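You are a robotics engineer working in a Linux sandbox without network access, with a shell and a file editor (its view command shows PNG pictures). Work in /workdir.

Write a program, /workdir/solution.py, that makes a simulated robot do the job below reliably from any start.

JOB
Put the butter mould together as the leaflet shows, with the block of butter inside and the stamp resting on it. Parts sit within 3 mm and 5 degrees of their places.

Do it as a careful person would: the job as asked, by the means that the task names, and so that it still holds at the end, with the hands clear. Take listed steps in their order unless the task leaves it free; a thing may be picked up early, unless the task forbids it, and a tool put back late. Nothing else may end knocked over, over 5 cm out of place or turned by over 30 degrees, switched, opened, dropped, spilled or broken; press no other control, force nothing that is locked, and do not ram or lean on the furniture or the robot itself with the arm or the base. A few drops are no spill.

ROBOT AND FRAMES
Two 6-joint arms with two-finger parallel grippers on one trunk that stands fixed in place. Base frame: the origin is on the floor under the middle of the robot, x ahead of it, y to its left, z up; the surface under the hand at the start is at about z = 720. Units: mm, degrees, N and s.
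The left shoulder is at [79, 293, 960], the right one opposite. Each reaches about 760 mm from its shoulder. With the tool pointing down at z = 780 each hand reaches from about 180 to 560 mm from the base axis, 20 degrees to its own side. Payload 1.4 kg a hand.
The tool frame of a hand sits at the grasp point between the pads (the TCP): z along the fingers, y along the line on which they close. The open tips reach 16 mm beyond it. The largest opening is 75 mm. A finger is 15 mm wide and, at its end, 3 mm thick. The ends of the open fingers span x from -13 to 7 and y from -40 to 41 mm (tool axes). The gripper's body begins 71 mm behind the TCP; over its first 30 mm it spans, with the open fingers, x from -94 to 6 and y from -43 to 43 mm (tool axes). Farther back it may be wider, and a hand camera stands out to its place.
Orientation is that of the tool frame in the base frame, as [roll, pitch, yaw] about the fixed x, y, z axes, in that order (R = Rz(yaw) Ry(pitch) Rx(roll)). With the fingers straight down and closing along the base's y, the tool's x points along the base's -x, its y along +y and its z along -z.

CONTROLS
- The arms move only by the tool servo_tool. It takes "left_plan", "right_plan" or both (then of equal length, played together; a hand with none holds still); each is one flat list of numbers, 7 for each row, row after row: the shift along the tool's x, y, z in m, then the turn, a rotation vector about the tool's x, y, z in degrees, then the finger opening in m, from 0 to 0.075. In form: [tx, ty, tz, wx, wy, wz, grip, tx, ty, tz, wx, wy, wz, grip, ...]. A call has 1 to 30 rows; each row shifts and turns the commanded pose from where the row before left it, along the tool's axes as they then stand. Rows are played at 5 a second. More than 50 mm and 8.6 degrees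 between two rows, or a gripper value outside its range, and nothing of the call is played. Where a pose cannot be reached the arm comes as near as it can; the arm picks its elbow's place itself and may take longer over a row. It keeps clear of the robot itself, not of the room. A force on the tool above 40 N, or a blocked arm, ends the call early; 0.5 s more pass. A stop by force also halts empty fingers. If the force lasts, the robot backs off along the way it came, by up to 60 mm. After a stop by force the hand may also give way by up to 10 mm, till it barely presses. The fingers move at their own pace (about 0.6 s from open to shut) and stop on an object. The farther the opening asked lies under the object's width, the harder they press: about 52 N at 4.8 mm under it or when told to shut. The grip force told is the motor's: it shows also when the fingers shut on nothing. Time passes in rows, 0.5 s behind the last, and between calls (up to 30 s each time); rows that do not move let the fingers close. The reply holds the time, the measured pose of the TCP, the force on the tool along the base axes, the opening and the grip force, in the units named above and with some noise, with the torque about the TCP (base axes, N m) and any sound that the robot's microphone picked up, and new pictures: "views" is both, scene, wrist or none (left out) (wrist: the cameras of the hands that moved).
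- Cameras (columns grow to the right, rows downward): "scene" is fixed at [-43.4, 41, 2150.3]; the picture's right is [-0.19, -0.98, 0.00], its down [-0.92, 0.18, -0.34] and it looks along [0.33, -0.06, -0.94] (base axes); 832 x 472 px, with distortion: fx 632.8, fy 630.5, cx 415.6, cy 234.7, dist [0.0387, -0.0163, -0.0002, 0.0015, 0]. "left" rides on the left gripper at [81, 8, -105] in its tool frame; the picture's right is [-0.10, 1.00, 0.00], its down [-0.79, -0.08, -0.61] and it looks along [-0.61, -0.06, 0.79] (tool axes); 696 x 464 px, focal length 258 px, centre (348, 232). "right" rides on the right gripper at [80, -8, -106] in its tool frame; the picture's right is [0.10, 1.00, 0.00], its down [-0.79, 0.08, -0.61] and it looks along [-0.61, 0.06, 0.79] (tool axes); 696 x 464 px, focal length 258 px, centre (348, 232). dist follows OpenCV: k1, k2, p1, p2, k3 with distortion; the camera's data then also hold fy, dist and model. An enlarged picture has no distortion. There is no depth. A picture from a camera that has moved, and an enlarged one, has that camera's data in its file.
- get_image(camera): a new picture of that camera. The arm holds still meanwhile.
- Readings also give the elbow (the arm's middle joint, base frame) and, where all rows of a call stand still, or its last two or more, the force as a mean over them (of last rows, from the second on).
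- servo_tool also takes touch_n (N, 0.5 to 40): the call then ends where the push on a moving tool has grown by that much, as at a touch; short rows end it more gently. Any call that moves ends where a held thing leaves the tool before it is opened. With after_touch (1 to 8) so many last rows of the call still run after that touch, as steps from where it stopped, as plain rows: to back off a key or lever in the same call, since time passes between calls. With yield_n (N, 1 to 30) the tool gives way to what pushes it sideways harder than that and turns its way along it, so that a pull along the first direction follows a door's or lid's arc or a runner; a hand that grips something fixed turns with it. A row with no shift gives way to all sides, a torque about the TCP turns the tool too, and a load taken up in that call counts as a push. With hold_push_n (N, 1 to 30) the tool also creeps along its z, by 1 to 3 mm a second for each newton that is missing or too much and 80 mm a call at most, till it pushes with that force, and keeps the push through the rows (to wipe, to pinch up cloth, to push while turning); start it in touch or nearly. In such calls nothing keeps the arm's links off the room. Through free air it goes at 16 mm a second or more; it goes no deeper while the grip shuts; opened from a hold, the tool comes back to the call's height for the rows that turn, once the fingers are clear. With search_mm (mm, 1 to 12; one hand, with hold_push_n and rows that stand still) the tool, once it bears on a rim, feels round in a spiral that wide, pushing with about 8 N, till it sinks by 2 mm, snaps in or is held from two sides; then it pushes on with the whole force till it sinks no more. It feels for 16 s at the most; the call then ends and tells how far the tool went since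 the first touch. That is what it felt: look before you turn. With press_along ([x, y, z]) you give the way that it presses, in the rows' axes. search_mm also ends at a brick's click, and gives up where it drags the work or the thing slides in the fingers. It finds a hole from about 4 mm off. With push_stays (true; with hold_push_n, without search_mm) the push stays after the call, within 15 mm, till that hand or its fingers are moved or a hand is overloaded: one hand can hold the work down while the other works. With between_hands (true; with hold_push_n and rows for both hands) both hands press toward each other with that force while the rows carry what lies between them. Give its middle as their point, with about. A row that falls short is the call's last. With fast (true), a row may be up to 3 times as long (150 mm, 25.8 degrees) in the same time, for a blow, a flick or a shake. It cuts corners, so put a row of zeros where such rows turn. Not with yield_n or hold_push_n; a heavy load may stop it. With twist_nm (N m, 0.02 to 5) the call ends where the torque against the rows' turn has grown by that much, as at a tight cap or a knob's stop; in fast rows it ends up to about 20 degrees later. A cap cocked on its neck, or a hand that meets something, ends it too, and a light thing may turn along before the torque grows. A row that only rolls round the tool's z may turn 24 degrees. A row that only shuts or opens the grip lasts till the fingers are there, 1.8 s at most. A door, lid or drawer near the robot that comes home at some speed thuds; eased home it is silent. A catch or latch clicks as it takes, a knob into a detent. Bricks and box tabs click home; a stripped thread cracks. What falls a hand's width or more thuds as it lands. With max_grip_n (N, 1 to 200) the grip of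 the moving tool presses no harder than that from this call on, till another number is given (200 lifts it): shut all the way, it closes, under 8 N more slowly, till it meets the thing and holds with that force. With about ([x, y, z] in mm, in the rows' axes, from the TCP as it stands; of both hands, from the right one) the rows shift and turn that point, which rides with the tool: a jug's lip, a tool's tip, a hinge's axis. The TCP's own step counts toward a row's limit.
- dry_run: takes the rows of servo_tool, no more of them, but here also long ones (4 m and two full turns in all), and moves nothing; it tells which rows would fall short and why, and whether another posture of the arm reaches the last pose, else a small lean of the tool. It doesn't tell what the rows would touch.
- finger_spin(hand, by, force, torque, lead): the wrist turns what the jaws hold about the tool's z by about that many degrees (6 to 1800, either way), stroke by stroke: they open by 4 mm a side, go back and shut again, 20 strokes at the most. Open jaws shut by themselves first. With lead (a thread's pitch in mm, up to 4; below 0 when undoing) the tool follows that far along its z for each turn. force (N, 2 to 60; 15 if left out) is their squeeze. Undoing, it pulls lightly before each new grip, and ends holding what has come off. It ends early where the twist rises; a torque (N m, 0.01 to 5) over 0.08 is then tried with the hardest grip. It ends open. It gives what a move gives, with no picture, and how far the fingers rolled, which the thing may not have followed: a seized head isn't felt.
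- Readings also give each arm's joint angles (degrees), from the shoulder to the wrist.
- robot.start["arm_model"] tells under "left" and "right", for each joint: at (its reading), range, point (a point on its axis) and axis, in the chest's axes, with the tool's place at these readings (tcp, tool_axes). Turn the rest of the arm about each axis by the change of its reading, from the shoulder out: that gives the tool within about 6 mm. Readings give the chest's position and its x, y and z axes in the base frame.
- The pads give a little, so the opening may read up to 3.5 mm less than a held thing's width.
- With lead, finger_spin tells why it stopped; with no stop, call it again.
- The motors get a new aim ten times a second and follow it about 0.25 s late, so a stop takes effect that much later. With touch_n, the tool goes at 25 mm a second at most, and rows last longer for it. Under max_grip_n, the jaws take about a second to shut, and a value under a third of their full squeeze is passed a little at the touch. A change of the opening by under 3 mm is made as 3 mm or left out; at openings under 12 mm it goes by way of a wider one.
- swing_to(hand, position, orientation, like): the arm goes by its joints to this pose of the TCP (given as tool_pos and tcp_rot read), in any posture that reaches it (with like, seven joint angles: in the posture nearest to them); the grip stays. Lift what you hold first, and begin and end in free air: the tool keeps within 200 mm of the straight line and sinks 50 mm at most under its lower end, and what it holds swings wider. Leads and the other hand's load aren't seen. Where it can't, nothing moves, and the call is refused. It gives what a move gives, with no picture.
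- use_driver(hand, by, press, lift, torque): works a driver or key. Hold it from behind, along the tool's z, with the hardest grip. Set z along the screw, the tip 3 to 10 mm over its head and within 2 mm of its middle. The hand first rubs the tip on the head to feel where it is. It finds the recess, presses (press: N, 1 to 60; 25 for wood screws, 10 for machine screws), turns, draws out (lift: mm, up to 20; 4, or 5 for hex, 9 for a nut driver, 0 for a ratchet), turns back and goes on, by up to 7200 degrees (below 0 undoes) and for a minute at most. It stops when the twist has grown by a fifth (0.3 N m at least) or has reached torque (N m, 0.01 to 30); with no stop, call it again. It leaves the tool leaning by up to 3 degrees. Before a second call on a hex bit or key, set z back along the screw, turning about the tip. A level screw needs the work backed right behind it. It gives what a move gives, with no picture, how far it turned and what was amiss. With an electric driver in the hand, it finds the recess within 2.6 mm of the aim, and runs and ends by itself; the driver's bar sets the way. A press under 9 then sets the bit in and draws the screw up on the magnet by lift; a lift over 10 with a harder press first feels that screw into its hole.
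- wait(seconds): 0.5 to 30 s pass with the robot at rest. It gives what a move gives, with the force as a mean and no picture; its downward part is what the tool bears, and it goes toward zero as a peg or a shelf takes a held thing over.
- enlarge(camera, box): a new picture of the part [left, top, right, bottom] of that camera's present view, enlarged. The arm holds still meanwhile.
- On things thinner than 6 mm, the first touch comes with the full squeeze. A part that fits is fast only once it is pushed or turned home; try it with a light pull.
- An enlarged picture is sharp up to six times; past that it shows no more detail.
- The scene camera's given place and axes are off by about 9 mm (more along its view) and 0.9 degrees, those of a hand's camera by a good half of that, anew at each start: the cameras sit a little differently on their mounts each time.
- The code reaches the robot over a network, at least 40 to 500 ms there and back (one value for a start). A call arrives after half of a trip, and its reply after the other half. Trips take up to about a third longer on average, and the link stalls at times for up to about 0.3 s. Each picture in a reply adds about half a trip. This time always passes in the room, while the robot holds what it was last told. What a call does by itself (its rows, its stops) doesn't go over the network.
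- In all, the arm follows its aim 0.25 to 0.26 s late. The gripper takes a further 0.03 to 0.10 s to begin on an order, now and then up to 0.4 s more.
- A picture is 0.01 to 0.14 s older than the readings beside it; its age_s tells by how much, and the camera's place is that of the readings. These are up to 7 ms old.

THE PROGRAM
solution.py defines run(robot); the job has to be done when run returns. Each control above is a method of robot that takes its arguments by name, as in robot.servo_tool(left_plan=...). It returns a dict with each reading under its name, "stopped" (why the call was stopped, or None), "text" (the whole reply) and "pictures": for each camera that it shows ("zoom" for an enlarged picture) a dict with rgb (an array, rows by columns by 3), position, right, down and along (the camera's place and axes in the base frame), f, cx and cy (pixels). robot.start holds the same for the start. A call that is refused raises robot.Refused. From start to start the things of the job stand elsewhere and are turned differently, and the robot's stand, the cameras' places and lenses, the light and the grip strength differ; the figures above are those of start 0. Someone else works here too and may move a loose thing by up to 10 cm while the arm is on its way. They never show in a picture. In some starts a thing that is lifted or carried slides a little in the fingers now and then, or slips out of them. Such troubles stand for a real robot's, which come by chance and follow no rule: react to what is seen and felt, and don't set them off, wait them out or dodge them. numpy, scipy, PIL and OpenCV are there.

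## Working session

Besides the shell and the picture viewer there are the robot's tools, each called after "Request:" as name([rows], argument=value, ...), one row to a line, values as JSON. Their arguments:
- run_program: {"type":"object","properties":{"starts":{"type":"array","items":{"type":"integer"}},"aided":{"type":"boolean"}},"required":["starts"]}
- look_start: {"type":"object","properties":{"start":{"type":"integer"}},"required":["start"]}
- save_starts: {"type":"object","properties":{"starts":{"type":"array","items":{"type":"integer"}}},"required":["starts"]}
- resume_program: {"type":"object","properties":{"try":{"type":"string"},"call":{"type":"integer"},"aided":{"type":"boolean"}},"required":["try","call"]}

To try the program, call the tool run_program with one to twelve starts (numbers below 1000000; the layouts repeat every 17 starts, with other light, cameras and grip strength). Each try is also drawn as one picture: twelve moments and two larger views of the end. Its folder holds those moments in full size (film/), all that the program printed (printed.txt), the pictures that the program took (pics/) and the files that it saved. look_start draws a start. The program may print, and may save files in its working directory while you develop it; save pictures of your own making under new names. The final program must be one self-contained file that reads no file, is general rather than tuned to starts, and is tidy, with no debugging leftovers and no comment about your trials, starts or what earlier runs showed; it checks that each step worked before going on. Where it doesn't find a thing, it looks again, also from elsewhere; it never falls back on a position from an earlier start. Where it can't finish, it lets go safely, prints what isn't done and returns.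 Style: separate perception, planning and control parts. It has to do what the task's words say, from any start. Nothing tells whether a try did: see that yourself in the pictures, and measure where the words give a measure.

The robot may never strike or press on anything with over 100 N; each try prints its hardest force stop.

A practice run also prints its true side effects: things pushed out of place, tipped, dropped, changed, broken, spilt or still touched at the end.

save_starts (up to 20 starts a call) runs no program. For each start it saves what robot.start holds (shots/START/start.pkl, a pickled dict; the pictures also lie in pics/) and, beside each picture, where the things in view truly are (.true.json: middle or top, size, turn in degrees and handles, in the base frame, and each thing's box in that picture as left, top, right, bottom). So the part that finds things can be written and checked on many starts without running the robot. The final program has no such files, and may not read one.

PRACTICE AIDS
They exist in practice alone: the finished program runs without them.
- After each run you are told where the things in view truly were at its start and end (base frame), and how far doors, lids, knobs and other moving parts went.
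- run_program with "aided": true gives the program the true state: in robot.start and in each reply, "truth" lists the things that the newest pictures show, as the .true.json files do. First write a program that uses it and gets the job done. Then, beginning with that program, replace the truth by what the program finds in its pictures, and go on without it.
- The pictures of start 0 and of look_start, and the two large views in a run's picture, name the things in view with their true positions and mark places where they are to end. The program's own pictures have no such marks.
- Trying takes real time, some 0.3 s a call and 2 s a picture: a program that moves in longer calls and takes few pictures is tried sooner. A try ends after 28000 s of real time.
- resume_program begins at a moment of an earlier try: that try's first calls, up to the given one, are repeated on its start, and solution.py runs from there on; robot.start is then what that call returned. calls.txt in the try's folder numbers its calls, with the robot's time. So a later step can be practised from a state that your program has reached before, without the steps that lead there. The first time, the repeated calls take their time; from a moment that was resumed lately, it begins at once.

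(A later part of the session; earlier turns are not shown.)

```bash
cd /workdir && cat src/00_head.py src/10_geometry.py src/20_shape.py src/22_linkage.py src/24_hand.py src/25_room.py src/26_parts.py
```

```text
import collections
import dataclasses
import functools
import itertools
import math

import cv2
import numpy as np
from scipy.spatial import ConvexHull
from scipy.spatial.transform import Rotation
# ----------------------------------------------------------------------------
# Geometry
# ----------------------------------------------------------------------------

def pose(rotation=np.eye(3), position=(0, 0, 0)):
    """A 4 x 4 rigid transform, or an array of them."""
    matrix = np.zeros(np.broadcast_shapes(np.shape(rotation)[:-2], np.shape(position)[:-1]) + (4, 4))
    matrix[..., :3, :3], matrix[..., :3, 3], matrix[..., 3, 3] = rotation, position, 1
    return matrix


def shift(x=0.0, y=0.0, z=0.0):
    return pose(position=np.stack(np.broadcast_arrays(x, y, z), axis=-1))


def turn(axis, degrees):
    """A turn about the x, y or z axis."""
    i, j = {"x": (1, 2), "y": (2, 0), "z": (0, 1)}[axis]
    cos, sin = np.cos(np.radians(degrees)), np.sin(np.radians(degrees))
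    matrix = np.broadcast_to(np.eye(4), np.shape(degrees) + (4, 4)).copy()
    matrix[..., i, i], matrix[..., i, j], matrix[..., j, i], matrix[..., j, j] = cos, -sin, sin, cos
    return matrix


def inverse(matrix):
    back = np.swapaxes(matrix[..., :3, :3], -1, -2)
    return pose(back, -(back @ matrix[..., :3, 3:])[..., 0])


def apply(matrix, points):
    origin = matrix[..., :3, 3] if matrix.ndim == 2 else matrix[..., None, :3, 3]
    return np.asarray(points, float) @ np.swapaxes(matrix[..., :3, :3], -1, -2) + origin


def from_twist(twist):
    """The transform of a shift (mm) and a rotation vector (degrees)."""
    return pose(cv2.Rodrigues(np.radians(np.asarray(twist[3:], float)))[0], twist[:3])


def to_twist(matrix):
    return np.r_[matrix[:3, 3], Rotation.from_matrix(matrix[:3, :3]).as_rotvec(degrees=True)]


def adjoint(matrix):
    """Carries small twists from the frame `matrix` to the frame it is given in."""
    x, y, z = np.radians(matrix[:3, 3])
    result = np.zeros((6, 6))
    result[:3, :3] = result[3:, 3:] = matrix[:3, :3]
    result[:3, 3:] = np.array([[0, -z, y], [z, 0, -x], [-y, x, 0]]) @ matrix[:3, :3]
    return result


def between(start, end, fraction):
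    return start @ from_twist(to_twist(inverse(start) @ end) * fraction)


def heading(matrix):
    return math.degrees(math.atan2(matrix[1, 0], matrix[0, 0]))


def tilt(matrix):
    return math.degrees(math.acos(np.clip(matrix[2, 2], -1, 1)))


def box(x, y, z):
    """A box from its three (low, high) ranges; a single number is a centred width."""
    return np.array([(-r / 2, r / 2) if np.isscalar(r) else sorted(r) for r in (x, y, z)], float).T


def box_corners(boxes):
    picks = np.array(list(itertools.product((0, 1), repeat=3)))
    return np.asarray(boxes)[..., picks, [0, 1, 2]]


def box_distance(boxes, points):
    """The distance of each point from the nearest box (negative inside)."""
    beyond = np.maximum(boxes[:, 0] - points[:, None], points[:, None] - boxes[:, 1])
    outside = np.linalg.norm(np.maximum(beyond, 0), axis=2)
    return (outside + np.minimum(beyond.max(axis=2), 0)).min(axis=1)


def fill_with_balls(boxes):
    """Balls (x, y, z, radius) that fill some boxes."""
    balls = []
    for low, high in boxes:
        radius = (high - low).min() / 2
        spans = [np.linspace(a + radius, b - radius, 1 + math.ceil((b - a - 2 * radius) / max(1.5 * radius, 14)))
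                 for a, b in zip(low, high)]
        balls += [centre + (radius,) for centre in itertools.product(*spans)]
    return np.array(balls)


def rays_blocked(boxes, eye, points):
    """Which of the sight lines from `eye` to `points` pass through a box."""
    step = points - eye
    step[np.abs(step) < 1e-9] = 1e-9
    ends = (boxes - eye)[None] / step[:, None, None]
    enter, leave = ends.min(axis=2).max(axis=2), ends.max(axis=2).min(axis=2)
    return ((enter < leave) & (enter < 1) & (leave > 0)).any(axis=1)


# ----------------------------------------------------------------------------
# Models of the robot and of the parts
# ----------------------------------------------------------------------------

class Shape:
    """A solid made of boxes, with points sampled along its edges. Its bulk takes up room but gives no edges."""

    def __init__(self, boxes, bulk=(), radius=0.0, spacing=4.0):
        self.boxes, self.bulk = np.array(boxes), np.array(bulk)
        self.solid = np.array(list(boxes) + list(bulk))
        self.radius, self.spacing = radius, spacing
        self.corners = box_corners(self.solid).reshape(-1, 3)
        self.balls = fill_with_balls(self.solid)
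        samples = [sample for axis in range(3) for sample in self._edges_along(axis, spacing)]
        self.points, self.along, self.face_a, self.face_b, self.convex, self.edge = (
            np.array(column) for column in zip(*samples))
        self.edge = np.unique(self.edge, axis=0, return_inverse=True)[1].ravel()

    def squeezed(self, axis, width):
        """The same shape, pressed together along one axis."""
        boxes, sides = self.boxes.copy(), self.boxes[..., axis]
        boxes[..., axis] = sides.mean() + (sides - sides.mean()) * min(width / np.ptp(sides), 1)
        return Shape(boxes, self.bulk, self.radius, self.spacing)

    def _edges_along(self, axis, spacing):
        """Where one, or three, of the four quadrants round a grid line are solid, it is an edge."""
        along, across, upward = np.roll(np.eye(3), -axis, axis=0)
        cuts = [np.unique(self.boxes @ direction) for direction in (along, across, upward)]
        signs = np.array([(1, 1), (1, -1), (-1, 1), (-1, -1)])
        for b, c in itertools.product(cuts[1], cuts[2]):
            origin = b * across + c * upward
            probes = origin + 0.01 * signs @ np.array([across, upward])
            spans = [(low, high, tuple(box_distance(self.boxes, probes + along * (low + high) / 2) < 0))
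                     for low, high in zip(cuts[0], cuts[0][1:])]
            for filled, run in itertools.groupby(spans, key=lambda span: span[2]):
                if sum(filled) not in (1, 3):
                    continue
                run, convex = list(run), sum(filled) == 1
                low, high = run[0][0] + self.radius + 1, run[-1][1] - self.radius - 1
                out = -signs[filled.index(True)] if convex else signs[filled.index(False)]
                count = max(2, round((high - low) / spacing))
                for t in low + (np.arange(count) + 0.5) / count * (high - low):
                    yield origin + t * along, along, out[0] * across, out[1] * upward, convex, (axis, b, c, low)

    def edges_from(self, eye):
        """The edge samples that face `eye`: their indices, their places, and which are outline."""
        rays = eye - self.points
        front_a, front_b = (rays * self.face_a).sum(1) > 0, (rays * self.face_b).sum(1) > 0
        facing = np.where(self.convex, front_a | front_b, front_a & front_b)
        outline, points = front_a != front_b, self.points
        if self.radius:
            bisector = self.face_a + self.face_b
            sideways = np.cross(rays, self.along)
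            sideways *= np.sign((sideways * bisector).sum(1, keepdims=True))
            normal = np.where(outline[:, None], sideways, bisector)
            normal /= np.linalg.norm(normal, axis=1, keepdims=True) + 1e-9
            points = points + self.radius * (normal - bisector)
        index = np.flatnonzero(facing)
        return index, points[index], outline[index]


class Linkage:
    """The kinematics of one arm. Joint angles run from the shoulder out; all methods take arrays."""

    UPPER_ARM, FOREARM, WRIST, SHOULDER_OFFSET, STRAIGHT_ELBOW = 264.0, 252.25, 74.0, 20.0, 13.76
    TOOL = shift(44.0, 0.0, 166.27)
    LOW = np.array([-148, -88, 22, -88, 2, -118.0])
    HIGH = np.array([173, 118, 175, 88, 178, 118.0])
    STIFFNESS = np.array([80, 80, 80, 10, 10, 10.0])     # N m a radian

    def __init__(self, side):
        self.sign = 1 if side == "right" else -1
        self.root = np.array([60, -300 * self.sign, 960.0])

    def frames(self, joints):
        """Frames at the shoulder, the elbow, the forearm's end, the wrist and the tool; z runs along each link."""
        q = np.moveaxis(np.asarray(joints, float), -1, 0)
        shoulder = shift(*self.root) @ turn("z", self.sign * q[0]) @ shift(self.SHOULDER_OFFSET) @ turn("y", q[1])
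        elbow = shoulder @ shift(z=self.UPPER_ARM) @ turn("y", q[2] - self.STRAIGHT_ELBOW)
        knuckle = elbow @ shift(z=self.FOREARM) @ turn("y", q[3] + self.STRAIGHT_ELBOW)
        wrist = knuckle @ shift(z=self.WRIST) @ turn("x", self.sign * (q[4] - 90))
        return shoulder, elbow, knuckle, wrist, wrist @ turn("z", self.sign * q[5]) @ self.TOOL

    def forward(self, joints):
        return self.frames(joints)[-1]

    def inverse(self, tool, spare=0.0):
        """The joint angles for a tool pose; beyond reach, those of the arm `spare` mm short of straight."""
        wrist = tool @ inverse(self.TOOL)
        x, y, z = np.moveaxis(wrist[..., :3, 3] - self.root, -1, 0)
        azimuth = np.degrees(np.arctan2(y, x))
        local = turn("z", -azimuth) @ wrist
        pitch = np.arctan2(local[..., 0, 2], local[..., 2, 2]) % (2 * math.pi)
        sideways = -np.degrees(np.arcsin(np.clip(local[..., 1, 2], -1, 1)))
        roll = np.degrees(np.arctan2(local[..., 1, 0], local[..., 1, 1]))
        out, up = np.hypot(x, y) - self.SHOULDER_OFFSET - self.WRIST * np.sin(pitch), z - self.WRIST * np.cos(pitch)
        a, b = self.UPPER_ARM, self.FOREARM
        span = np.minimum(np.hypot(out, up), a + b - spare)
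        bend = np.arccos(np.clip((span ** 2 - a * a - b * b) / (2 * a * b), -1, 1))
        lean = np.degrees(np.arctan2(out, up) - np.arctan2(b * np.sin(bend), a + b * np.cos(bend)))
        elbow = np.degrees(bend) + self.STRAIGHT_ELBOW
        return np.stack([self.sign * azimuth, lean, elbow, np.degrees(pitch) - lean - elbow,
                         90 + self.sign * sideways, self.sign * roll], axis=-1)

    def margin(self, joints):
        """How many degrees the tightest joint is from the end of its range."""
        return np.minimum(joints - self.LOW, self.HIGH - joints).min(axis=-1)

    def jacobian(self, joints):
        """The tool's twist, in its own frame, for one degree of each joint."""
        steps = inverse(self.forward(joints)) @ self.forward(joints + 1e-3 * np.eye(6))
        return np.vstack([steps[:, :3, 3].T, np.degrees(steps[:, (2, 0, 1), (1, 2, 0)]).T]) / 1e-3


    def give(self, joints, point, force):
        """How far the joints must be sent on for a point of the tool to push with a force (robot's frame)."""
        levers = self.forward(joints)[:3, :3] @ (adjoint(shift(*-point)) @ self.jacobian(joints))[:3]
        return np.degrees(np.degrees(1e-3 * levers).T @ force / self.STIFFNESS)
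TABLE = 720.0
FULL_OPENING = 75.0
DOWN = pose(np.diag([-1.0, 1.0, -1.0]))
PAD = np.array([-3.0, 0.0, 6.0])

# A finger in the tool's frame, from its tip back: z, the x of its back edge, and its thickness.
FINGER = np.array([(16, -4.8, 2.5), (11, -9.4, 3.5), (6, -14.0, 4.4), (0, -18.9, 5.5), (-8, -23.9, 6.8),
                   (-14, -27.7, 8.7), (-20, -31.6, 11.3), (-30, -41, 15.5), (-40, -56, 19.7), (-50, -72, 26),
                   (-60, -95, 32)])
FINGER_FRONT = 6.0
HAND_BODY = [box((-95, 7), 96, (-90, -60)), box((-74, -14), 60, (-200, -90))]
HAND_CAMERA = [box((-14, 78), 24, (-122, -106)), box((74, 102), 42, (-128, -100))]
ARM_LINKS = [box(84, 76, (-40, 300)), box(84, 76, (-40, 288)), box((-100, 36), 68, (-30, 106))]


def finger_boxes(opening):
    return [box((back, FINGER_FRONT + 1), (sign * opening / 2, sign * (opening / 2 + thickness + 0.5)), (low, high + 0.5))
            for sign in (1, -1) for (high, _, _), (low, back, thickness) in zip(FINGER, FINGER[1:])]


FINGER_BALLS = np.array([(x, sign * thickness / 2, min(z, 16 - thickness / 2), thickness / 2)
                         for sign in (1, -1) for z, back, thickness in FINGER
                         for x in np.linspace(back + thickness / 2, FINGER_FRONT - thickness / 2, 4)])
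HAND_BALLS = np.vstack([FINGER_BALLS, fill_with_balls(HAND_BODY + HAND_CAMERA) + (0, 0, 0, 3)])
HAND_BALL_SIDES = np.r_[np.sign(FINGER_BALLS[:, 1]), np.zeros(len(HAND_BALLS) - len(FINGER_BALLS))]
LINK_BALLS = [fill_with_balls([link]) + (0, 0, 0, 6) for link in ARM_LINKS]


class FingerOutline:
    """The outline of the two fingers as their own camera sees it; it serves as a Shape."""

    radius = 0.0

    def __init__(self, opening):
        back = [(x, 0, z) for z, x, _ in FINGER[:7]]
        front = [(FINGER_FRONT, 0, FINGER[0, 0])] + [(FINGER_FRONT, thickness, z) for z, _, thickness in FINGER[:9]]
        pieces = np.array([pair for line in (back, front) for pair in zip(line, line[1:])]) + (0, opening / 2, 0)
        pieces = np.vstack([pieces, pieces * (1, -1, 1)])
        self.edge = np.repeat(np.arange(len(pieces)), 3)
        self.along = (pieces[:, 1] - pieces[:, 0])[self.edge]
        self.points = pieces[self.edge, 0] + self.along * np.tile((0.2, 0.5, 0.8), len(pieces))[:, None]
        self.face_a = self.face_b = np.zeros_like(self.points)

    def edges_from(self, eye):
        return np.arange(len(self.points)), self.points, np.ones(len(self.points), bool)

def placed_balls(frames, balls):
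    centres = apply(frames, balls[..., :3])
    return np.concatenate([centres, np.broadcast_to(balls[..., 3:], centres.shape[:-1] + (1,))], axis=-1)


def hand_balls(tools, openings):
    apart = np.multiply.outer(np.multiply.outer(openings, HAND_BALL_SIDES / 2), (0, 1, 0, 0))
    return placed_balls(tools, HAND_BALLS + apart)


def clearance(balls, solids, enough=60.0):
    """For each set of balls, the gap to the nearest solid. A solid is a pose and its boxes."""
    flat = balls.reshape(-1, 4)
    gaps = np.full(len(flat), enough)
    for frame, boxes in solids:
        local = apply(inverse(frame), flat[:, :3])
        beyond = np.maximum(boxes[:, 0].min(axis=0) - local, local - boxes[:, 1].max(axis=0)).max(axis=1)
        near = np.flatnonzero(beyond - flat[:, 3] < gaps)
        gaps[near] = np.minimum(gaps[near], box_distance(boxes, local[near]) - flat[near, 3])
    return gaps.reshape(balls.shape[:-1]).min(axis=-1, initial=enough)
# Each material's colours from full light to deep shade, where the table looks like TABLE_COLOUR, and their scatter.
Material = collections.namedtuple("Material", "shades scatter")
TABLE_COLOUR = (160, 134, 104)
TABLE_TOP = Material(((185, 157, 124), TABLE_COLOUR, (120, 97, 70)), 3.5)
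PALE_WOOD = Material(((265, 220, 165), (225, 182, 132), (180, 138, 85), (110, 78, 36)), 6)
RACK_WOOD = Material(((205, 165, 116), (159, 124, 80), (106, 76, 34), (70, 45, 10)), 5)
ORANGE_WOOD = Material(((230, 170, 116), (160, 102, 42), (115, 68, 15), (80, 44, 5)), 7)
DARK_WOOD = Material(((135, 100, 86), (105, 66, 40), (81, 45, 12), (52, 27, 4)), 7)
RED = Material(((220, 100, 90), (150, 55, 42), (80, 16, 4)), 14)
YELLOW = Material(((278, 258, 180), (235, 215, 130), (200, 180, 80), (150, 124, 44)), 10)
WHITE = Material(((290, 285, 272), (225, 215, 200), (175, 167, 155)), 7)
BROWN_INK = Material(((200, 150, 90), (140, 80, 35), (100, 35, 20)), 14)
MATERIALS = (TABLE_TOP, PALE_WOOD, RACK_WOOD, ORANGE_WOOD, DARK_WOOD, RED, YELLOW, WHITE, BROWN_INK)

Grasps = collections.namedtuple("Grasps", "tools width cost")
PITCHES = range(-60, 61, 10)
ROLL_SHARES = np.array([0, -0.5, 0.5, -1, 1])
ROLL_COSTS = 1.5 * ROLL_SHARES ** 2


def pinches(spots, roll=0.0, rest=np.eye(4)):
    """Tool poses in a part's frame, for spots (x, y, z, yaw, width, cost) where the pads meet it as it lies at `rest`.

    A pitch leans the hand within the pads' plane. Each grasp has a row of rolls, which lean it across; the part follows
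    the pads as they shut, so it is always held as by the first of the row.
    """
    rows = np.array([spot + way for spot in spots for way in itertools.product((0, 180), PITCHES)], float)
    x, y, z, yaw, width, cost, flip, pitch = rows.T
    upright, lean = inverse(rest) @ shift(x, y, z) @ turn("z", yaw + flip) @ DOWN, turn("y", pitch) @ shift(*-PAD)
    return Grasps(upright[:, None] @ turn("x", roll * ROLL_SHARES) @ lean[:, None], width, cost + (pitch / 30) ** 2)


def slanted(grasps):
    """Makes each roll a grasp of its own, for a thing that stays flat on the table under a light grip."""
    return Grasps(grasps.tools.reshape(-1, 1, 4, 4), np.repeat(grasps.width, len(ROLL_SHARES)),
                  np.add.outer(grasps.cost, ROLL_COSTS).ravel())


def joined(*sets):
    return Grasps(*map(np.concatenate, zip(*sets)))


@dataclasses.dataclass(eq=False)
class Fit:
    """How a part goes into the mould. Poses are in the base's frame."""

    seats: tuple                # its places; each lists the poses that are as good as one another
    slack: tuple                # how loosely it sits there (mm, degrees)
    rim: float                  # how far above its seat it first meets the mould
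    corner: tuple               # the corner of its underside that goes in first
    entry: tuple                # rows of that corner's offset, the part's pitch, roll and yaw, and the corner's push (N);
                                # offsets and pushes count outward and upward
    press: float = 4.0          # the force that presses it home
    stride: float = 26.0        # how far it is lowered between two looks
    drop: float = 0.0           # how far above the seat the fingers have to let go of it


@dataclasses.dataclass(eq=False)
class Kind:
    """A sort of thing. Its frame lies in the middle of its underside, with x along its length."""

    name: str
    shape: Shape
    material: Material
    grasps: Grasps = None
    fit: Fit = None
    rests: tuple = (np.eye(4),)     # the ways in which it can lie on the table
    play: float = 24.0              # how much wider than the part the fingers open to take it
    force: float = 200.0            # the most that they may squeeze it
    soft: bool = False              # whether it gives in the grip
    hold: tuple = (1, 0.3, 1, 0.4, 1, 0.4)      # how loosely it sits between the pads (mm, degrees)
    marks: tuple = ()               # another material, and the boxes where it shows


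def frame_boxes(outer, inner, heights):
    """Four walls round a rectangular opening."""
    return ([box(outer[0], (sign * inner[1] / 2, sign * outer[1] / 2), heights) for sign in (1, -1)]
            + [box((sign * inner[0] / 2, sign * outer[0] / 2), outer[1], heights) for sign in (1, -1)])


def rack_shape(length, width, spacing, gap):
    rails = [box(length, (centre + sign * gap, centre + sign * (gap + 7)), (0, 24))
             for centre in (spacing, -spacing) for sign in (1, -1)]
    return Shape([box(length, width, (0, RACK_FLOOR))] + rails)


def both_ways(seat):
    return seat, seat @ turn("z", 180)


def on_side(width, height):
    return shift(0, -height / 2, width / 2) @ turn("x", -90)


def on_end(length, height):
    return tuple(shift(-sign * height / 2, 0, length / 2) @ turn("y", sign * 90) for sign in (1, -1))


RACK_FLOOR, SLOT_FLOOR, BASE_TOP = 8.0, 12.0, 22.0

BASE = Kind(
    "base",
    Shape([box(230, 140, (0, SLOT_FLOOR)), box(230, 54, (0, BASE_TOP))] + frame_boxes((230, 140), (161, 80), (0, BASE_TOP))),
    PALE_WOOD,
    pinches([(x, y, 25, 0, width, (x / 50) ** 2 + abs(y) / 30) for x in (-60, -30, 0, 30, 60)
             for y, width in ((0, 54), (55, 30), (-55, 30))]),
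    play=9.0)
SIDE_BOARD = Kind(
    "side board",
    Shape([box(131.6, (-1, 6), (0, 70)), box(93, 12, (0, 70))]
          + [box((sign * 57.5, sign * end), 12, (0, height)) for sign in (1, -1) for end, height in ((65.8, 70), (80, 54))]),
    ORANGE_WOOD,
    joined(pinches([(sign * x, 0, z, 0, 12, (x / 45) ** 2) for x, z in ((20, 55), (36, 55), (55, 55), (68, 44))
                    for sign in (1, -1)] + [(0, 0, 55, 0, 12, 0)], 6),
           pinches([(x, 0, 14, 0, 70, 0) for x in (-30, 0, 30)], rest=on_side(12, 70))),
    Fit(seats=tuple((turn("z", yaw) @ shift(0, 33.5, SLOT_FLOOR),) for yaw in (0, 180)),
        slack=(0.35, 0.35, 0.15, 1.0, 0.1, 0.15), rim=10.0, corner=(80, 6),
        entry=(((-6, -3.5, 6), (4, 11, 0), (0, 0, 0)),
               ((-6, 0, 5.5), (4, 11, 0), (0, 3, -1.2)),
               ((-5, 0, 2), (4, 3, 0), (0, 1.5, -3)),
               ((0, 0, 1), (4, 0, 0), (3.5, 0, -1.5)),
               ((0, 0, 0), (0, 0, 0), (0, 0, -5)))),
    rests=(np.eye(4), on_side(12, 70), *on_end(160, 54)))
END_BOARD = Kind(
    "end board",
    Shape([box(64, 10, (0, 60))], spacing=3.0),
    DARK_WOOD,
    joined(pinches([(x, 0, z, 0, 10, (x / 12) ** 2 + (z - 46) / 8) for x in (-8, -4, 0, 4, 8) for z in (46, 53)], 6),
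           pinches([(0, y, 12, 90, 64, 0) for y in (0, 12)], rest=on_side(10, 60))),
    Fit(seats=tuple(both_ways(shift(x, 0, BASE_TOP) @ turn("z", 90)) for x in (52, -52)),
        slack=(0.5, 0.5, 0.15, 0.4, 0.2, 0.4), rim=60.0, corner=(32, 5),
        entry=(((-1.8, -3, 56), (8, 12, 0), (0, 0, 0)),
               ((-1, 0, 56), (8, 12, 0), (1, 3, -1.2)),
               ((0, 0, 54), (7, 3, 0), (2.5, 1.5, -2.5)),
               ((0, 0, 53), (5, 0, 2.5), (2, 0, -2.5)),
               ((0, 0, 53), (5, 0, -2.5), (2, 0, -2.5)),
               ((0, 0, 50), (0, 0, 0), (0, 0, -3)))),
    rests=(np.eye(4), on_side(10, 60)))
HOOP = Kind(
    "hoop",
    Shape(frame_boxes((158, 104), (134.5, 80.5), (0, 16))),
    RED,
    pinches([(x, y, z, 90, 11.75, (y / 12) ** 2 + (z - 14) / 4) for x in (73.1, -73.1) for y in (-8, 0, 8) for z in (14, 17)], 14),
    Fit(seats=(both_ways(shift(z=SLOT_FLOOR + 54)),), slack=(1.0, 0.7, 0.2, 0.2, 0.2, 0.4), rim=16.0, corner=(67.25, 40.25),
        entry=(((3, 3.5, 11), (2, 5, 0), (0, 0, 0)),
               ((-1, -0.5, 10), (2, 5, 0), (-2, -2.5, -0.7)),
               ((-1, -0.5, 8), (1, 3, 1.2), (-1, -2, -2)),
               ((-1, -0.5, 8), (1, 3, -1.2), (-1, -2, -2)),
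               ((0, 0, 2), (0, 0, 0), (0, 0, -3)))),
    play=18.0)
BUTTER = Kind(
    "butter",
    Shape([box(88, 50, (0, 46))], radius=3.0, spacing=3.0),
    YELLOW,
    joined(pinches([(x, 0, 45, 0, 50, (x / 10) ** 2) for x in (-10, 0, 10)], 8),
           pinches([(x, 0, 35, 0, 46, 1) for x in (-10, 0, 10)], rest=on_side(50, 46))),
    Fit(seats=(both_ways(shift(z=BASE_TOP)),), slack=(1.8, 1.5, 0.5, 0.5, 0.5, 1.5), rim=60.0, corner=(0, 0),
        entry=(((0, 0, 58), (0, 0, 0), (0, 0, 0)),
               ((0, 0, 51), (0, 0, 0), (0, 0, 0))), press=0.0, stride=12.0, drop=28.0),
    rests=(np.eye(4), on_side(50, 46), *on_end(88, 46)), play=25.0, force=5.0, soft=True,
    hold=(1.2, 0.3, 1.2, 0.5, 3, 0.5))
STAMP = Kind(
    "stamp",
    Shape([box(91, 52, (0, 10))], bulk=[box(24, 24, (10, 58)), box(16, 30, (10, 58)), box(30, 16, (10, 58))], spacing=3.0),
    PALE_WOOD,
    pinches([(0, 0, 48, yaw, 30, 0) for yaw in range(0, 180, 15)]),
    Fit(seats=(both_ways(shift(z=BASE_TOP + 46)),), slack=(1.0, 1.0, 0.8, 0.6, 0.6, 1.0), rim=14.0, corner=(45.5, 26),
        entry=(((-2, -2, 10), (3, 5, 0), (0, 0, 0)),
               ((1, 1, 9), (3, 5, 0), (1.5, 1.5, -0.5)),
               ((0.5, 0.5, 6), (0, 0, 0), (0.5, 0.5, -0.5)),
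               ((0, 0, 1), (0, 0, 0), (0, 0, -0.5))), press=1.5),
    rests=(np.eye(4), shift(0, -20, 27.7) @ turn("x", -105)), play=28.0, hold=(1, 0.3, 1, 0.4, 1, 1),
    marks=(DARK_WOOD, [box(20, 20, (26, 56))]))
LONG_RACK = Kind("long rack", rack_shape(130, 124, 40, 7), RACK_WOOD,
                 slanted(pinches([(x, y, 23.5, 0, 28, (x / 50) ** 2) for x in (-45, -22, 0, 22, 45) for y in (40, -40)], 9)),
                 play=20.0, force=15.0)
SHORT_RACK = Kind("short rack", rack_shape(80, 104, 30, 6), RACK_WOOD,
                  slanted(pinches([(x, y, 23.5, 0, 26, (x / 30) ** 2) for x in (-22, 0, 22) for y in (30, -30)], 9)),
                  play=20.0, force=15.0)
SLAB = Kind("slab", Shape([box(140, 100, (0, 10))]), WHITE)
LEAFLET = Kind("leaflet", Shape([box(420, (0, 2), (0, 305))], bulk=[box(400, (4, 110), (80, 140))], spacing=8.0), WHITE,
               rests=(turn("x", -30),),
               marks=(BROWN_INK, [box((x - 24, x + 24), (0, 1), (z - 12, z + 12))
                                  for x, z in ((-151, 192), (-51, 202), (50, 78), (152, 66))]))

RACKS = {LONG_RACK: (SIDE_BOARD, 40), SHORT_RACK: (END_BOARD, 30)}
STEPS = (SIDE_BOARD, END_BOARD, HOOP, BUTTER, STAMP)
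```

```bash
cd /workdir && cat src/60_routes.py src/62_plan.py src/90_job.py
```

```text
# ----------------------------------------------------------------------------
# Planning
# ----------------------------------------------------------------------------

# An idle arm waits at its post, from where its camera watches the work. From the lookouts it searches.
POST = np.array([-33.5, 6, 97.5, 78, 65, -31.5])
LOOKOUTS = np.array([(10, 15, 92, 70, 90, 0), (45, 15, 92, 70, 90, 0), (25, 40, 55, 60, 90, 0), (-15, 15, 92, 70, 90, 0.0)])
TABLE_SOLID = (np.eye(4), np.array([box(4000, 4000, (0, TABLE))]))
TRUNK_SOLID = (np.eye(4), np.array([box((-250, 130), 330, (0, 1500)), box((-20, 120), (240, 360), (0, 1010)),
                                    box((-20, 120), (-360, -240), (0, 1010))]))


def other(side):
    return "left" if side == "right" else "right"


class Router:
    """Finds ways for an arm through the room. It works in true joint angles and moves nothing."""

    def __init__(self, world):
        self.world = world

    def within_reach(self, side, tools, spare=2.0):
        """The joint angles for some tool poses, or the nearest that the arm can take."""
        linkage = self.world.hands[side].linkage
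        return np.clip(linkage.inverse(tools, spare), linkage.LOW, linkage.HIGH)

    def _balls(self, side, tools):
        """Balls that fill a hand and its load."""
        hand = self.world.hands[side]
        loads = [placed_balls(tools @ load.link.value, load.shape.balls) for load in self.world.borne_by(hand)]
        return np.concatenate([hand_balls(tools, hand.width)] + loads, axis=-2)

    def gaps(self, side, joints):
        """The room round an arm and its load in some postures."""
        hand = self.world.hands[side]
        *links, _, tools = hand.linkage.frames(joints)
        balls = self._balls(side, tools)
        whole = np.concatenate([balls] + [placed_balls(*pair) for pair in zip(links, LINK_BALLS)], axis=-2)
        return np.min([clearance(balls, [TRUNK_SOLID]), clearance(whole, self.world.hands[other(side)].solids(), 85) - 25,
                       clearance(whole, [TABLE_SOLID] + self.world.solids(self.world.borne_by(hand)))], axis=0)

    def _is_clear(self, side, path):
        """Whether a path keeps its distance; it may begin and end close to things."""
        joints = np.vstack([np.linspace(a, b, 2 + int(np.abs(b - a).max() / 2)) for a, b in zip(path, path[1:])])
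        gaps, points = self.gaps(side, joints), self.world.hands[side].linkage.forward(joints)[:, :3, 3]
        needed = [gaps[end] - 2 + 0.25 * np.linalg.norm(points - points[end], axis=1) for end in (0, -1)]
        return bool((gaps >= np.minimum(np.minimum(*needed), 25)).all())

    def route(self, side, goal):
        """Joint targets that lead to `goal` over everything on the table, or None."""
        hand, rng = self.world.hands[side], self.world.rng
        if self.gaps(side, goal) < 2:
            return None
        ends = hand.linkage.forward([hand.joints, goal])
        balls = self._balls(side, ends)
        lowest = (balls[..., 2] - balls[..., 3]).min(axis=1) - TABLE
        detours = [list(self.within_reach(side, shift(z=np.maximum(height - lowest, 0)) @ ends, 8.0))
                   for height in (90, 115, 145, 190, 250)]
        for _ in range(40):
            first, last = detours[rng.integers(1, 5)]
            middle = (first + last) / 2 + rng.normal(size=6) * (10, 15, 20, 20, 20, 10)
            detours.append([first, np.clip(middle, hand.linkage.LOW + 3, hand.linkage.HIGH - 3), last])
        return next((vias + [goal] for vias in detours if self._is_clear(side, [hand.joints] + vias + [goal])), None)
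# The ways in which one hand can hold a thing: the tool's pose on it before and after the fingers shut.
Holds = collections.namedtuple("Holds", "taken held width cost")
# A thing's move by one hand to a seat (in the base's frame) or else to a place on the table.
Carry = collections.namedtuple("Carry", "cost thing side taken held width seat place", defaults=[None] * 7)
NO_WAY = Carry(np.inf)
# A held part's pose, one of its points, and the force with which that is to push; pose and force in the base's frame.
Step = collections.namedtuple("Step", "place point force")


def cheapest(carries):
    return min(carries, key=lambda carry: carry.cost, default=NO_WAY)


def penalty(margin, least, ample):
    """Nothing for an ample margin, 4 for the least that will do, and no way below it."""
    return np.where(margin < least, np.inf, 4 * (np.maximum(ample - margin, 0) / (ample - least)) ** 2)


def reach_cost(linkage, tools, rise):
    """How near its limits an arm is at some poses, and `rise` mm above them."""
    return penalty(np.minimum(*(linkage.margin(linkage.inverse(shift(z=z) @ tools)) for z in (0, rise))), 4, 24)


def offset(place, home):
    """How far (mm) and by how many degrees one place lies off another."""
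    twist = to_twist(inverse(home) @ place)
    return np.array([np.linalg.norm(twist[:3]), np.linalg.norm(twist[3:])])


def slide_path(start, end):
    return np.array([between(start, end, fraction) for fraction in np.linspace(0, 1, 7)[1:]])


def hover(tool, share=1.0):
    """The pose from which a hand comes down to a grasp, or one that is a share of the way there."""
    return shift(z=30 * share) @ tool @ shift(z=-45 * share)


def release_opening(width):
    return np.minimum(width + 9, FULL_OPENING)


@functools.cache
def seat_costs(kind, index):
    """How cramped the hand is in the mould with each grasp: an array for each pose of one seat."""
    fit = kind.fit
    earlier = [(seat[0], step.shape.solid) for step in STEPS[:STEPS.index(kind)] for seat in step.fit.seats]
    others = [(seat[0], kind.shape.solid) for seat in fit.seats if seat is not fit.seats[index]]
    mould = [(np.eye(4), BASE.shape.solid)] + earlier + others
    return [penalty(clearance(hand_balls(shift(z=fit.drop) @ seat @ kind.grasps.tools[:, 0],
                                         release_opening(kind.grasps.width)), mould), 0.5, 5) for seat in fit.seats[index]]


def entry_steps(fit, seat, signs):
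    """The steps by which a part goes into a seat with the given corner first."""
    outward, steps = np.r_[signs, 1], []
    corner = outward * np.r_[fit.corner, 0]
    for place, (pitch, roll, yaw), push in fit.entry:
        lean = turn("z", yaw) @ turn("y", signs[0] * pitch) @ turn("x", -signs[1] * roll)
        steps.append(Step(seat @ shift(*corner + outward * place) @ lean @ shift(*-corner),
                          corner * (pitch > 0), seat[:3, :3] @ (outward * push)))
    return steps


def lowering_steps(fit, seat, height, stuck):
    """The steps that take a part farther down from a height over its seat; one that is stuck is rocked."""
    goal = max(height - (4 if stuck else fit.stride), fit.drop)
    rocks = [turn(axis, angle) for axis in "xyz" for angle in (2, -2)] if stuck else []
    press = fit.press * (1.5 if stuck else 1 if goal == fit.drop else 0.3)
    return [Step(shift(z=goal) @ seat @ rock, np.zeros(3), (0, 0, -press)) for rock in rocks + [np.eye(4)]]


class Planner:
    """Chooses what to carry next, how to hold it and where to put it. It moves nothing."""

    LIFT = 26.0                 # how far a thing is lifted straight up
    DETOUR = 9.0                # the cost of an extra carry
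    HOPELESS = 30.0             # the cost put on a part that has no way into the mould yet

    def __init__(self, world):
        self.world, self.failed, self.homes = world, [], {}

    def _obstacles(self, without):
        return [TABLE_SOLID, TRUNK_SOLID] + self.world.solids(without)

    # Holding

    def discourage(self, carry):
        """Makes grasps like one that has failed less likely to be chosen again."""
        self.failed.append(carry)

    def _takes(self, thing, mover=None, place=None, without=()):
        """The holds of each hand on a thing: where it lies, or with `mover` (itself or its rack) put at a place."""
        grasps, moving = thing.kind.grasps, [mover] + self.world.borne_by(mover) if mover else []
        change = place @ inverse(mover.pose) if mover else np.eye(4)
        solids = self._obstacles(moving + list(without)) + [(change @ one.pose, one.shape.solid) for one in moving]
        tools = change @ thing.pose @ grasps.tools
        reach = {side: reach_cost(hand.linkage, tools, self.LIFT) for side, hand in self.world.hands.items()}
        costs = np.add.outer(grasps.cost, ROLL_COSTS[:tools.shape[1]])
        usable = np.nonzero(np.isfinite(np.minimum(*reach.values())))
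        openings = np.minimum(grasps.width[usable[0]] + thing.kind.play, FULL_OPENING)
        costs[usable] += penalty(clearance(hand_balls(tools[usable], openings), solids, 6.0), 1, 6)
        costs[usable] += penalty(clearance(hand_balls(hover(tools[usable]), openings), solids, 24.0), 10, 24)
        takes = {}
        for side in reach:
            total = costs + reach[side]
            for carry in self.failed:
                if carry.thing is thing and carry.side == side:
                    total += 2 * np.exp(-3 * ((grasps.tools - carry.taken)[..., :3, :3] ** 2).sum(axis=(2, 3)))
            taken = grasps.tools[np.arange(len(total)), total.argmin(axis=1)]
            takes[side] = Holds(taken, grasps.tools[:, 0], grasps.width, total.min(axis=1))
        return takes

    @staticmethod
    def _present_hold(thing):
        hand, tool = thing.parent, inverse(thing.link.value)[None]
        return {hand.name: Holds(tool, tool, np.array([hand.width]), np.zeros(1))}

    def _deliver(self, thing, takes, place, rise, cramped, obstacles, room):
        """The best of some holds for bringing a thing down to a pose from `rise` mm above it."""
        carries = []
        for side, holds in takes.items():
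            usable = np.flatnonzero(np.isfinite(holds.cost + cramped))
            costs = (holds.cost + cramped)[usable]
            costs = costs + reach_cost(self.world.hands[side].linkage, place @ holds.held[usable], rise)
            order = np.argsort(costs)[:min(10, np.isfinite(costs).sum())]
            balls = hand_balls(place @ holds.held[usable[order]], release_opening(holds.width[usable[order]]))
            costs = costs[order] + penalty(clearance(balls, obstacles, room[1]), *room)
            carries += [Carry(cost, thing, side, holds.taken[i], holds.held[i], holds.width[i])
                        for cost, i in zip(costs, usable[order])]
        return cheapest(carries)

    # Into the mould

    def _to_mould(self, part, takes, seats, base_place):
        fit = part.kind.fit
        obstacles = self._obstacles([part] + self.world.family(self.world.base))
        return cheapest(self._deliver(part, takes, base_place @ shift(z=fit.drop) @ seat, fit.rim + 6 - fit.drop,
                                      cramped, obstacles, (6.0, 22.0))._replace(seat=seat)
                        for index in seats for seat, cramped in zip(fit.seats[index], seat_costs(part.kind, index)))

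    def _straight_in(self, parts):
        """The best first carry of some like parts into the mould, with a thought for the one that then remains."""
        seats, base, options = self.world.open_seats(parts[0].kind), self.world.base.pose, []
        for first in parts:
            takes = self._takes(first)
            later = [(part, self._takes(part, without=[first])) for part in parts if part is not first]
            for seat in seats:
                carry = self._to_mould(first, takes, [seat], base)
                rest = sum(min(self._to_mould(*pair, set(seats) - {seat}, base).cost, self.HOPELESS) for pair in later)
                options.append((carry.cost + 0.9 * rest, carry))
        return min(options, key=lambda option: option[0])[1]

    def entries(self, part, seat):
        """The ways into a seat for a part as it is held: pairs of a cost and the steps; the best first."""
        hand, fit, grip, ways = part.parent, part.kind.fit, inverse(part.link.value), []
        for signs in itertools.product((1, -1), repeat=2):
            steps = entry_steps(fit, seat, signs)
            tools = self.world.base.pose @ np.array([step.place for step in steps] + [shift(z=fit.drop) @ seat]) @ grip
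            room = clearance(hand_balls(tools, hand.width), self._obstacles([part])).min()
            margin = hand.linkage.margin(hand.linkage.inverse(tools)).min()
            lever = np.linalg.norm((steps[0].point - grip[:3, 3])[:2])
            ways.append((penalty(margin, -3, 20) + penalty(room, -3, 4) + lever / 60, steps))
        return sorted((way for way in ways if np.isfinite(way[0])), key=lambda way: way[0])

    # Onto the table

    def _free_places(self, thing, places):
        """Those of some places where a thing, with what stands in it, has room on the known part of the table."""
        members = [(np.eye(4), thing.shape)] + [(one.link.value, one.shape) for one in self.world.borne_by(thing)]
        balls = np.vstack([placed_balls(place, shape.balls) for place, shape in members])
        solids, edges = self.world.solids([thing] + self.world.borne_by(thing)), ConvexHull(self.world.ground[:, :2]).equations
        beyond = apply(places, 0.8 * thing.shape.corners)[..., :2] @ edges[:, :2].T + edges[:, 2]
        places = places[beyond.max(axis=(1, 2)) < 0]
        if thing.kind.fit:
            return places[clearance(placed_balls(places, balls), solids, 25.0) > 20][:500]
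        least = min(8, clearance(placed_balls(thing.pose, balls), solids) - 2)
        places = places[clearance(placed_balls(places, balls), solids, 15.0) > least + 4][:400]
        paths = (slide_path(thing.pose, place) for place in places)
        return [path[-1] for path in paths if clearance(placed_balls(path, balls), solids, 10.0).min() > least]

    def _places_round(self, place, spread, count=1500):
        x, y, yaw = self.world.rng.normal(size=(3, count)) * np.c_[list(spread)]
        return shift(place[0, 3] + x, place[1, 3] + y, TABLE) @ turn("z", heading(place) + yaw)

    def _resting_places(self, rests):
        places = self._places_round(shift(400), (110, 200, 180), 6000)
        return places @ np.array(rests)[self.world.rng.integers(-len(rests), len(rests), len(places)).clip(0)]

    def _to_table(self, thing, takes, places, outlook):
        """The best carry of a thing to one of some places, given the cost of what would follow from each."""
        obstacles, carries, best = self._obstacles([thing] + self.world.borne_by(thing)), [], NO_WAY
        for place in self._free_places(thing, places):
            carry = self._deliver(thing, takes, place, self.LIFT, 0.0, obstacles, (1.0, 8.0))
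            effort = offset(place, thing.pose) @ ((1 / 300, 0) if thing.kind.fit else (1 / 50, 1 / 30))
            carries.append(carry._replace(cost=carry.cost + effort, place=place))
        for carry in sorted(carries, key=lambda carry: carry.cost):
            if carry.cost < best.cost:
                best = cheapest([best, carry._replace(cost=carry.cost + outlook(carry.place))])
        return best

    def _slide(self, thing, outlook, home=None):
        places = self._places_round(thing.pose, (65, 65, 25)) if home is None else self._places_round(home, (12, 12, 5), 80)
        return self._to_table(thing, self._takes(thing), places, outlook)

    # What comes next

    def _base_slide(self):
        """A slide of the empty base to where the hands can work on it much better, if there is one."""
        base, parts = self.world.base, [part for kind in STEPS for part in self.world.all(kind)]
        takes = {part: {side: holds._replace(cost=np.minimum(holds.cost, self.DETOUR + 4 + part.kind.grasps.cost))
                        for side, holds in self._takes(part).items()} for part in parts}

        def outlook(place):
            return sum(min(self.HOPELESS, *(self._to_mould(part, takes[part], [seat], place).cost for part in self.world.all(kind)))
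                       for kind in STEPS for seat in range(len(kind.fit.seats)))

        as_it_is = outlook(base.pose)
        slide = self._slide(base, outlook) if as_it_is > 2 * self.DETOUR else NO_WAY
        return slide if slide.cost + self.DETOUR < as_it_is else None

    def _after_moving(self, part, mover, place):
        """What a part's carry into the mould would cost with `mover` put at a place."""
        seats = self.world.open_seats(part.kind)
        return self._to_mould(part, self._takes(part, mover, place), seats, self.world.base.pose).cost

    def _regrasp(self, part, takes, rests):
        """A carry to a place on the table from which a part can be taken anew."""
        return self._to_table(part, takes, self._resting_places(rests),
                              lambda place: min(self._after_moving(part, part, place), self.HOPELESS))

    def _towards_mould(self, parts):
        """A carry into the mould; where that is hard, a slide of the part's rack or a new start from the table."""
        direct, detours = self._straight_in(parts), []
        if direct.cost < self.DETOUR + 2:
            return direct
        for part in parts:
            detours.append(self._regrasp(part, self._takes(part), part.kind.rests))
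            if part.root.kind in RACKS:
                detours.append(self._slide(part.root, functools.partial(self._after_moving, part, part.root)))
        detour = cheapest(detours)
        if direct.cost <= detour.cost + self.DETOUR / 2:
            return direct
        if detour.thing.kind in RACKS:
            self.homes.setdefault(detour.thing, detour.thing.pose)
        return detour

    def _homeward(self):
        """A slide that puts a rack back where it stood, if one is off its place."""
        for rack, home in self.homes.items():
            if (offset(rack.pose, home) > (30, 18)).any():
                return self._slide(rack, lambda place: offset(place, home) @ (1 / 3, 1 / 2), home)
        return None

    def next_carry(self):
        """The next carry towards the finished job; None when nothing is left to do."""
        parts = self.world.loose_parts()
        if not parts:
            return self._homeward()
        slide = None if self.world.borne_by(self.world.base) else self._base_slide()
        return slide or self._towards_mould([part for part in parts if part.kind is parts[0].kind])

    def onward(self, part, may_seat):
        """Where to take a part that is still in a hand: to a seat if it may and can go there, else to the table."""
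        seats = [seat for index in self.world.open_seats(part.kind) for seat in part.kind.fit.seats[index]]
        ways = [Carry(cost, part, part.parent.name, seat=seat) for seat in seats for cost, _ in self.entries(part, seat)]
        if ways and may_seat:
            return cheapest(ways)
        hold, hanging = self._present_hold(part), pose((DOWN @ part.link.value)[:3, :3])
        askew = self._regrasp(part, hold, [shift(z=-apply(hanging, part.shape.corners)[:, 2].min()) @ hanging])
        return cheapest([self._regrasp(part, hold, part.kind.rests), askew._replace(cost=askew.cost + 2 * self.HOPELESS)])
# ----------------------------------------------------------------------------
# The job
# ----------------------------------------------------------------------------

class Job:
    """Works through the leaflet's steps, and starts anew from what it sees when one goes wrong."""

    MOST_CARRIES, MOST_REPEATS = 50, 5

    def __init__(self, robot):
        self.robot, self.skills, self.mishaps = robot, Skills(robot), collections.Counter()
        self.world, self.planner = self.skills.world, self.skills.planner
        self.uncalibrated = [side for side in self.world.hands if not self.world.calibrate(self.world.cameras[side])]
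        self.unsettled, self.tries = True, 0

    def run(self):
        for _ in range(self.MOST_CARRIES):
            try:
                if not self._advance():
                    break
            except (Mishap, self.robot.Refused) as mishap:
                print(f"Trouble: {mishap}")
                self.unsettled, stage = True, (str(mishap), len(self.world.loose_parts()))
                self.mishaps[stage] += 1
                if self.mishaps[stage] > self.MOST_REPEATS:
                    break
        self._withdraw()
        self._report()

    def _advance(self):
        """Makes the next carry; tells whether there was one to make."""
        if self.unsettled:
            self._step_back()
        self._locate()
        held = self.world.held()
        self.tries = self.tries + 1 if held else 0
        carry = self.planner.onward(held, may_seat=self.tries < 2) if held else self.planner.next_carry()
        if carry is None:
            self.skills.inspect()
            return False
        if not np.isfinite(carry.cost):
            raise Mishap("no hand has a way to make the next step")
        if not held:
            try:
                self.skills.take(carry)
            except Mishap as mishap:
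                if not isinstance(mishap, Surprise):
                    self.planner.discourage(carry)
                raise
        self.skills.deliver(carry)
        return True

    def _step_back(self):
        """Frees the hands from whatever they were doing; a part stays in the fingers."""
        held = self.world.held()
        if held and not held.kind.fit:
            self.skills.let_go(held)
        for side in self.world.hands:
            self.skills.rise(side)
        for side, arm in self.skills.arms.items():
            if arm.adrift:
                self.skills.park(side)
        self.unsettled = False

    def _missing(self):
        return [thing for thing in self.world.lost() if thing is self.world.base or thing.kind.fit or self.world.borne_by(thing)]

    def _locate(self):
        """Finds what is lost: from the posts, and then from one lookout after another."""
        world, skills = self.world, self.skills
        if not self._missing():
            return
        for side in world.hands:
            skills.park(side)
        self.uncalibrated = [side for side in self.uncalibrated if not world.calibrate(world.whole_view(side))]
        world.survey()
        for posture, side in itertools.product(LOOKOUTS, world.hands):
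            if self._missing():
                skills.park(other(side))
                skills.travel(side, posture)
                world.survey()
        world.note_ground()
        if self._missing():
            raise Mishap(f"the {self._missing()[0].name} is nowhere to be seen")

    def _withdraw(self):
        """Puts down what is still held and takes both hands clear."""
        for last_try in (False, False, True, True):
            try:
                self._step_back()
                held = self.world.held()
                carry = held and self.planner.onward(held, may_seat=False)
                if carry and np.isfinite(carry.cost) and not last_try:
                    self.skills.deliver(carry)
                elif held:
                    self.skills.set_down(held)
                for side in self.world.hands:
                    self.skills.park(side)
                return
            except (Mishap, self.robot.Refused) as mishap:
                print(f"Trouble: {mishap}")

    def _report(self):
        undone = [part.name for part in self.world.loose_parts()]
        print("Not in place: " + ", ".join(undone) if undone else "The mould is put together.")


def run(robot):
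    Job(robot).run()
```

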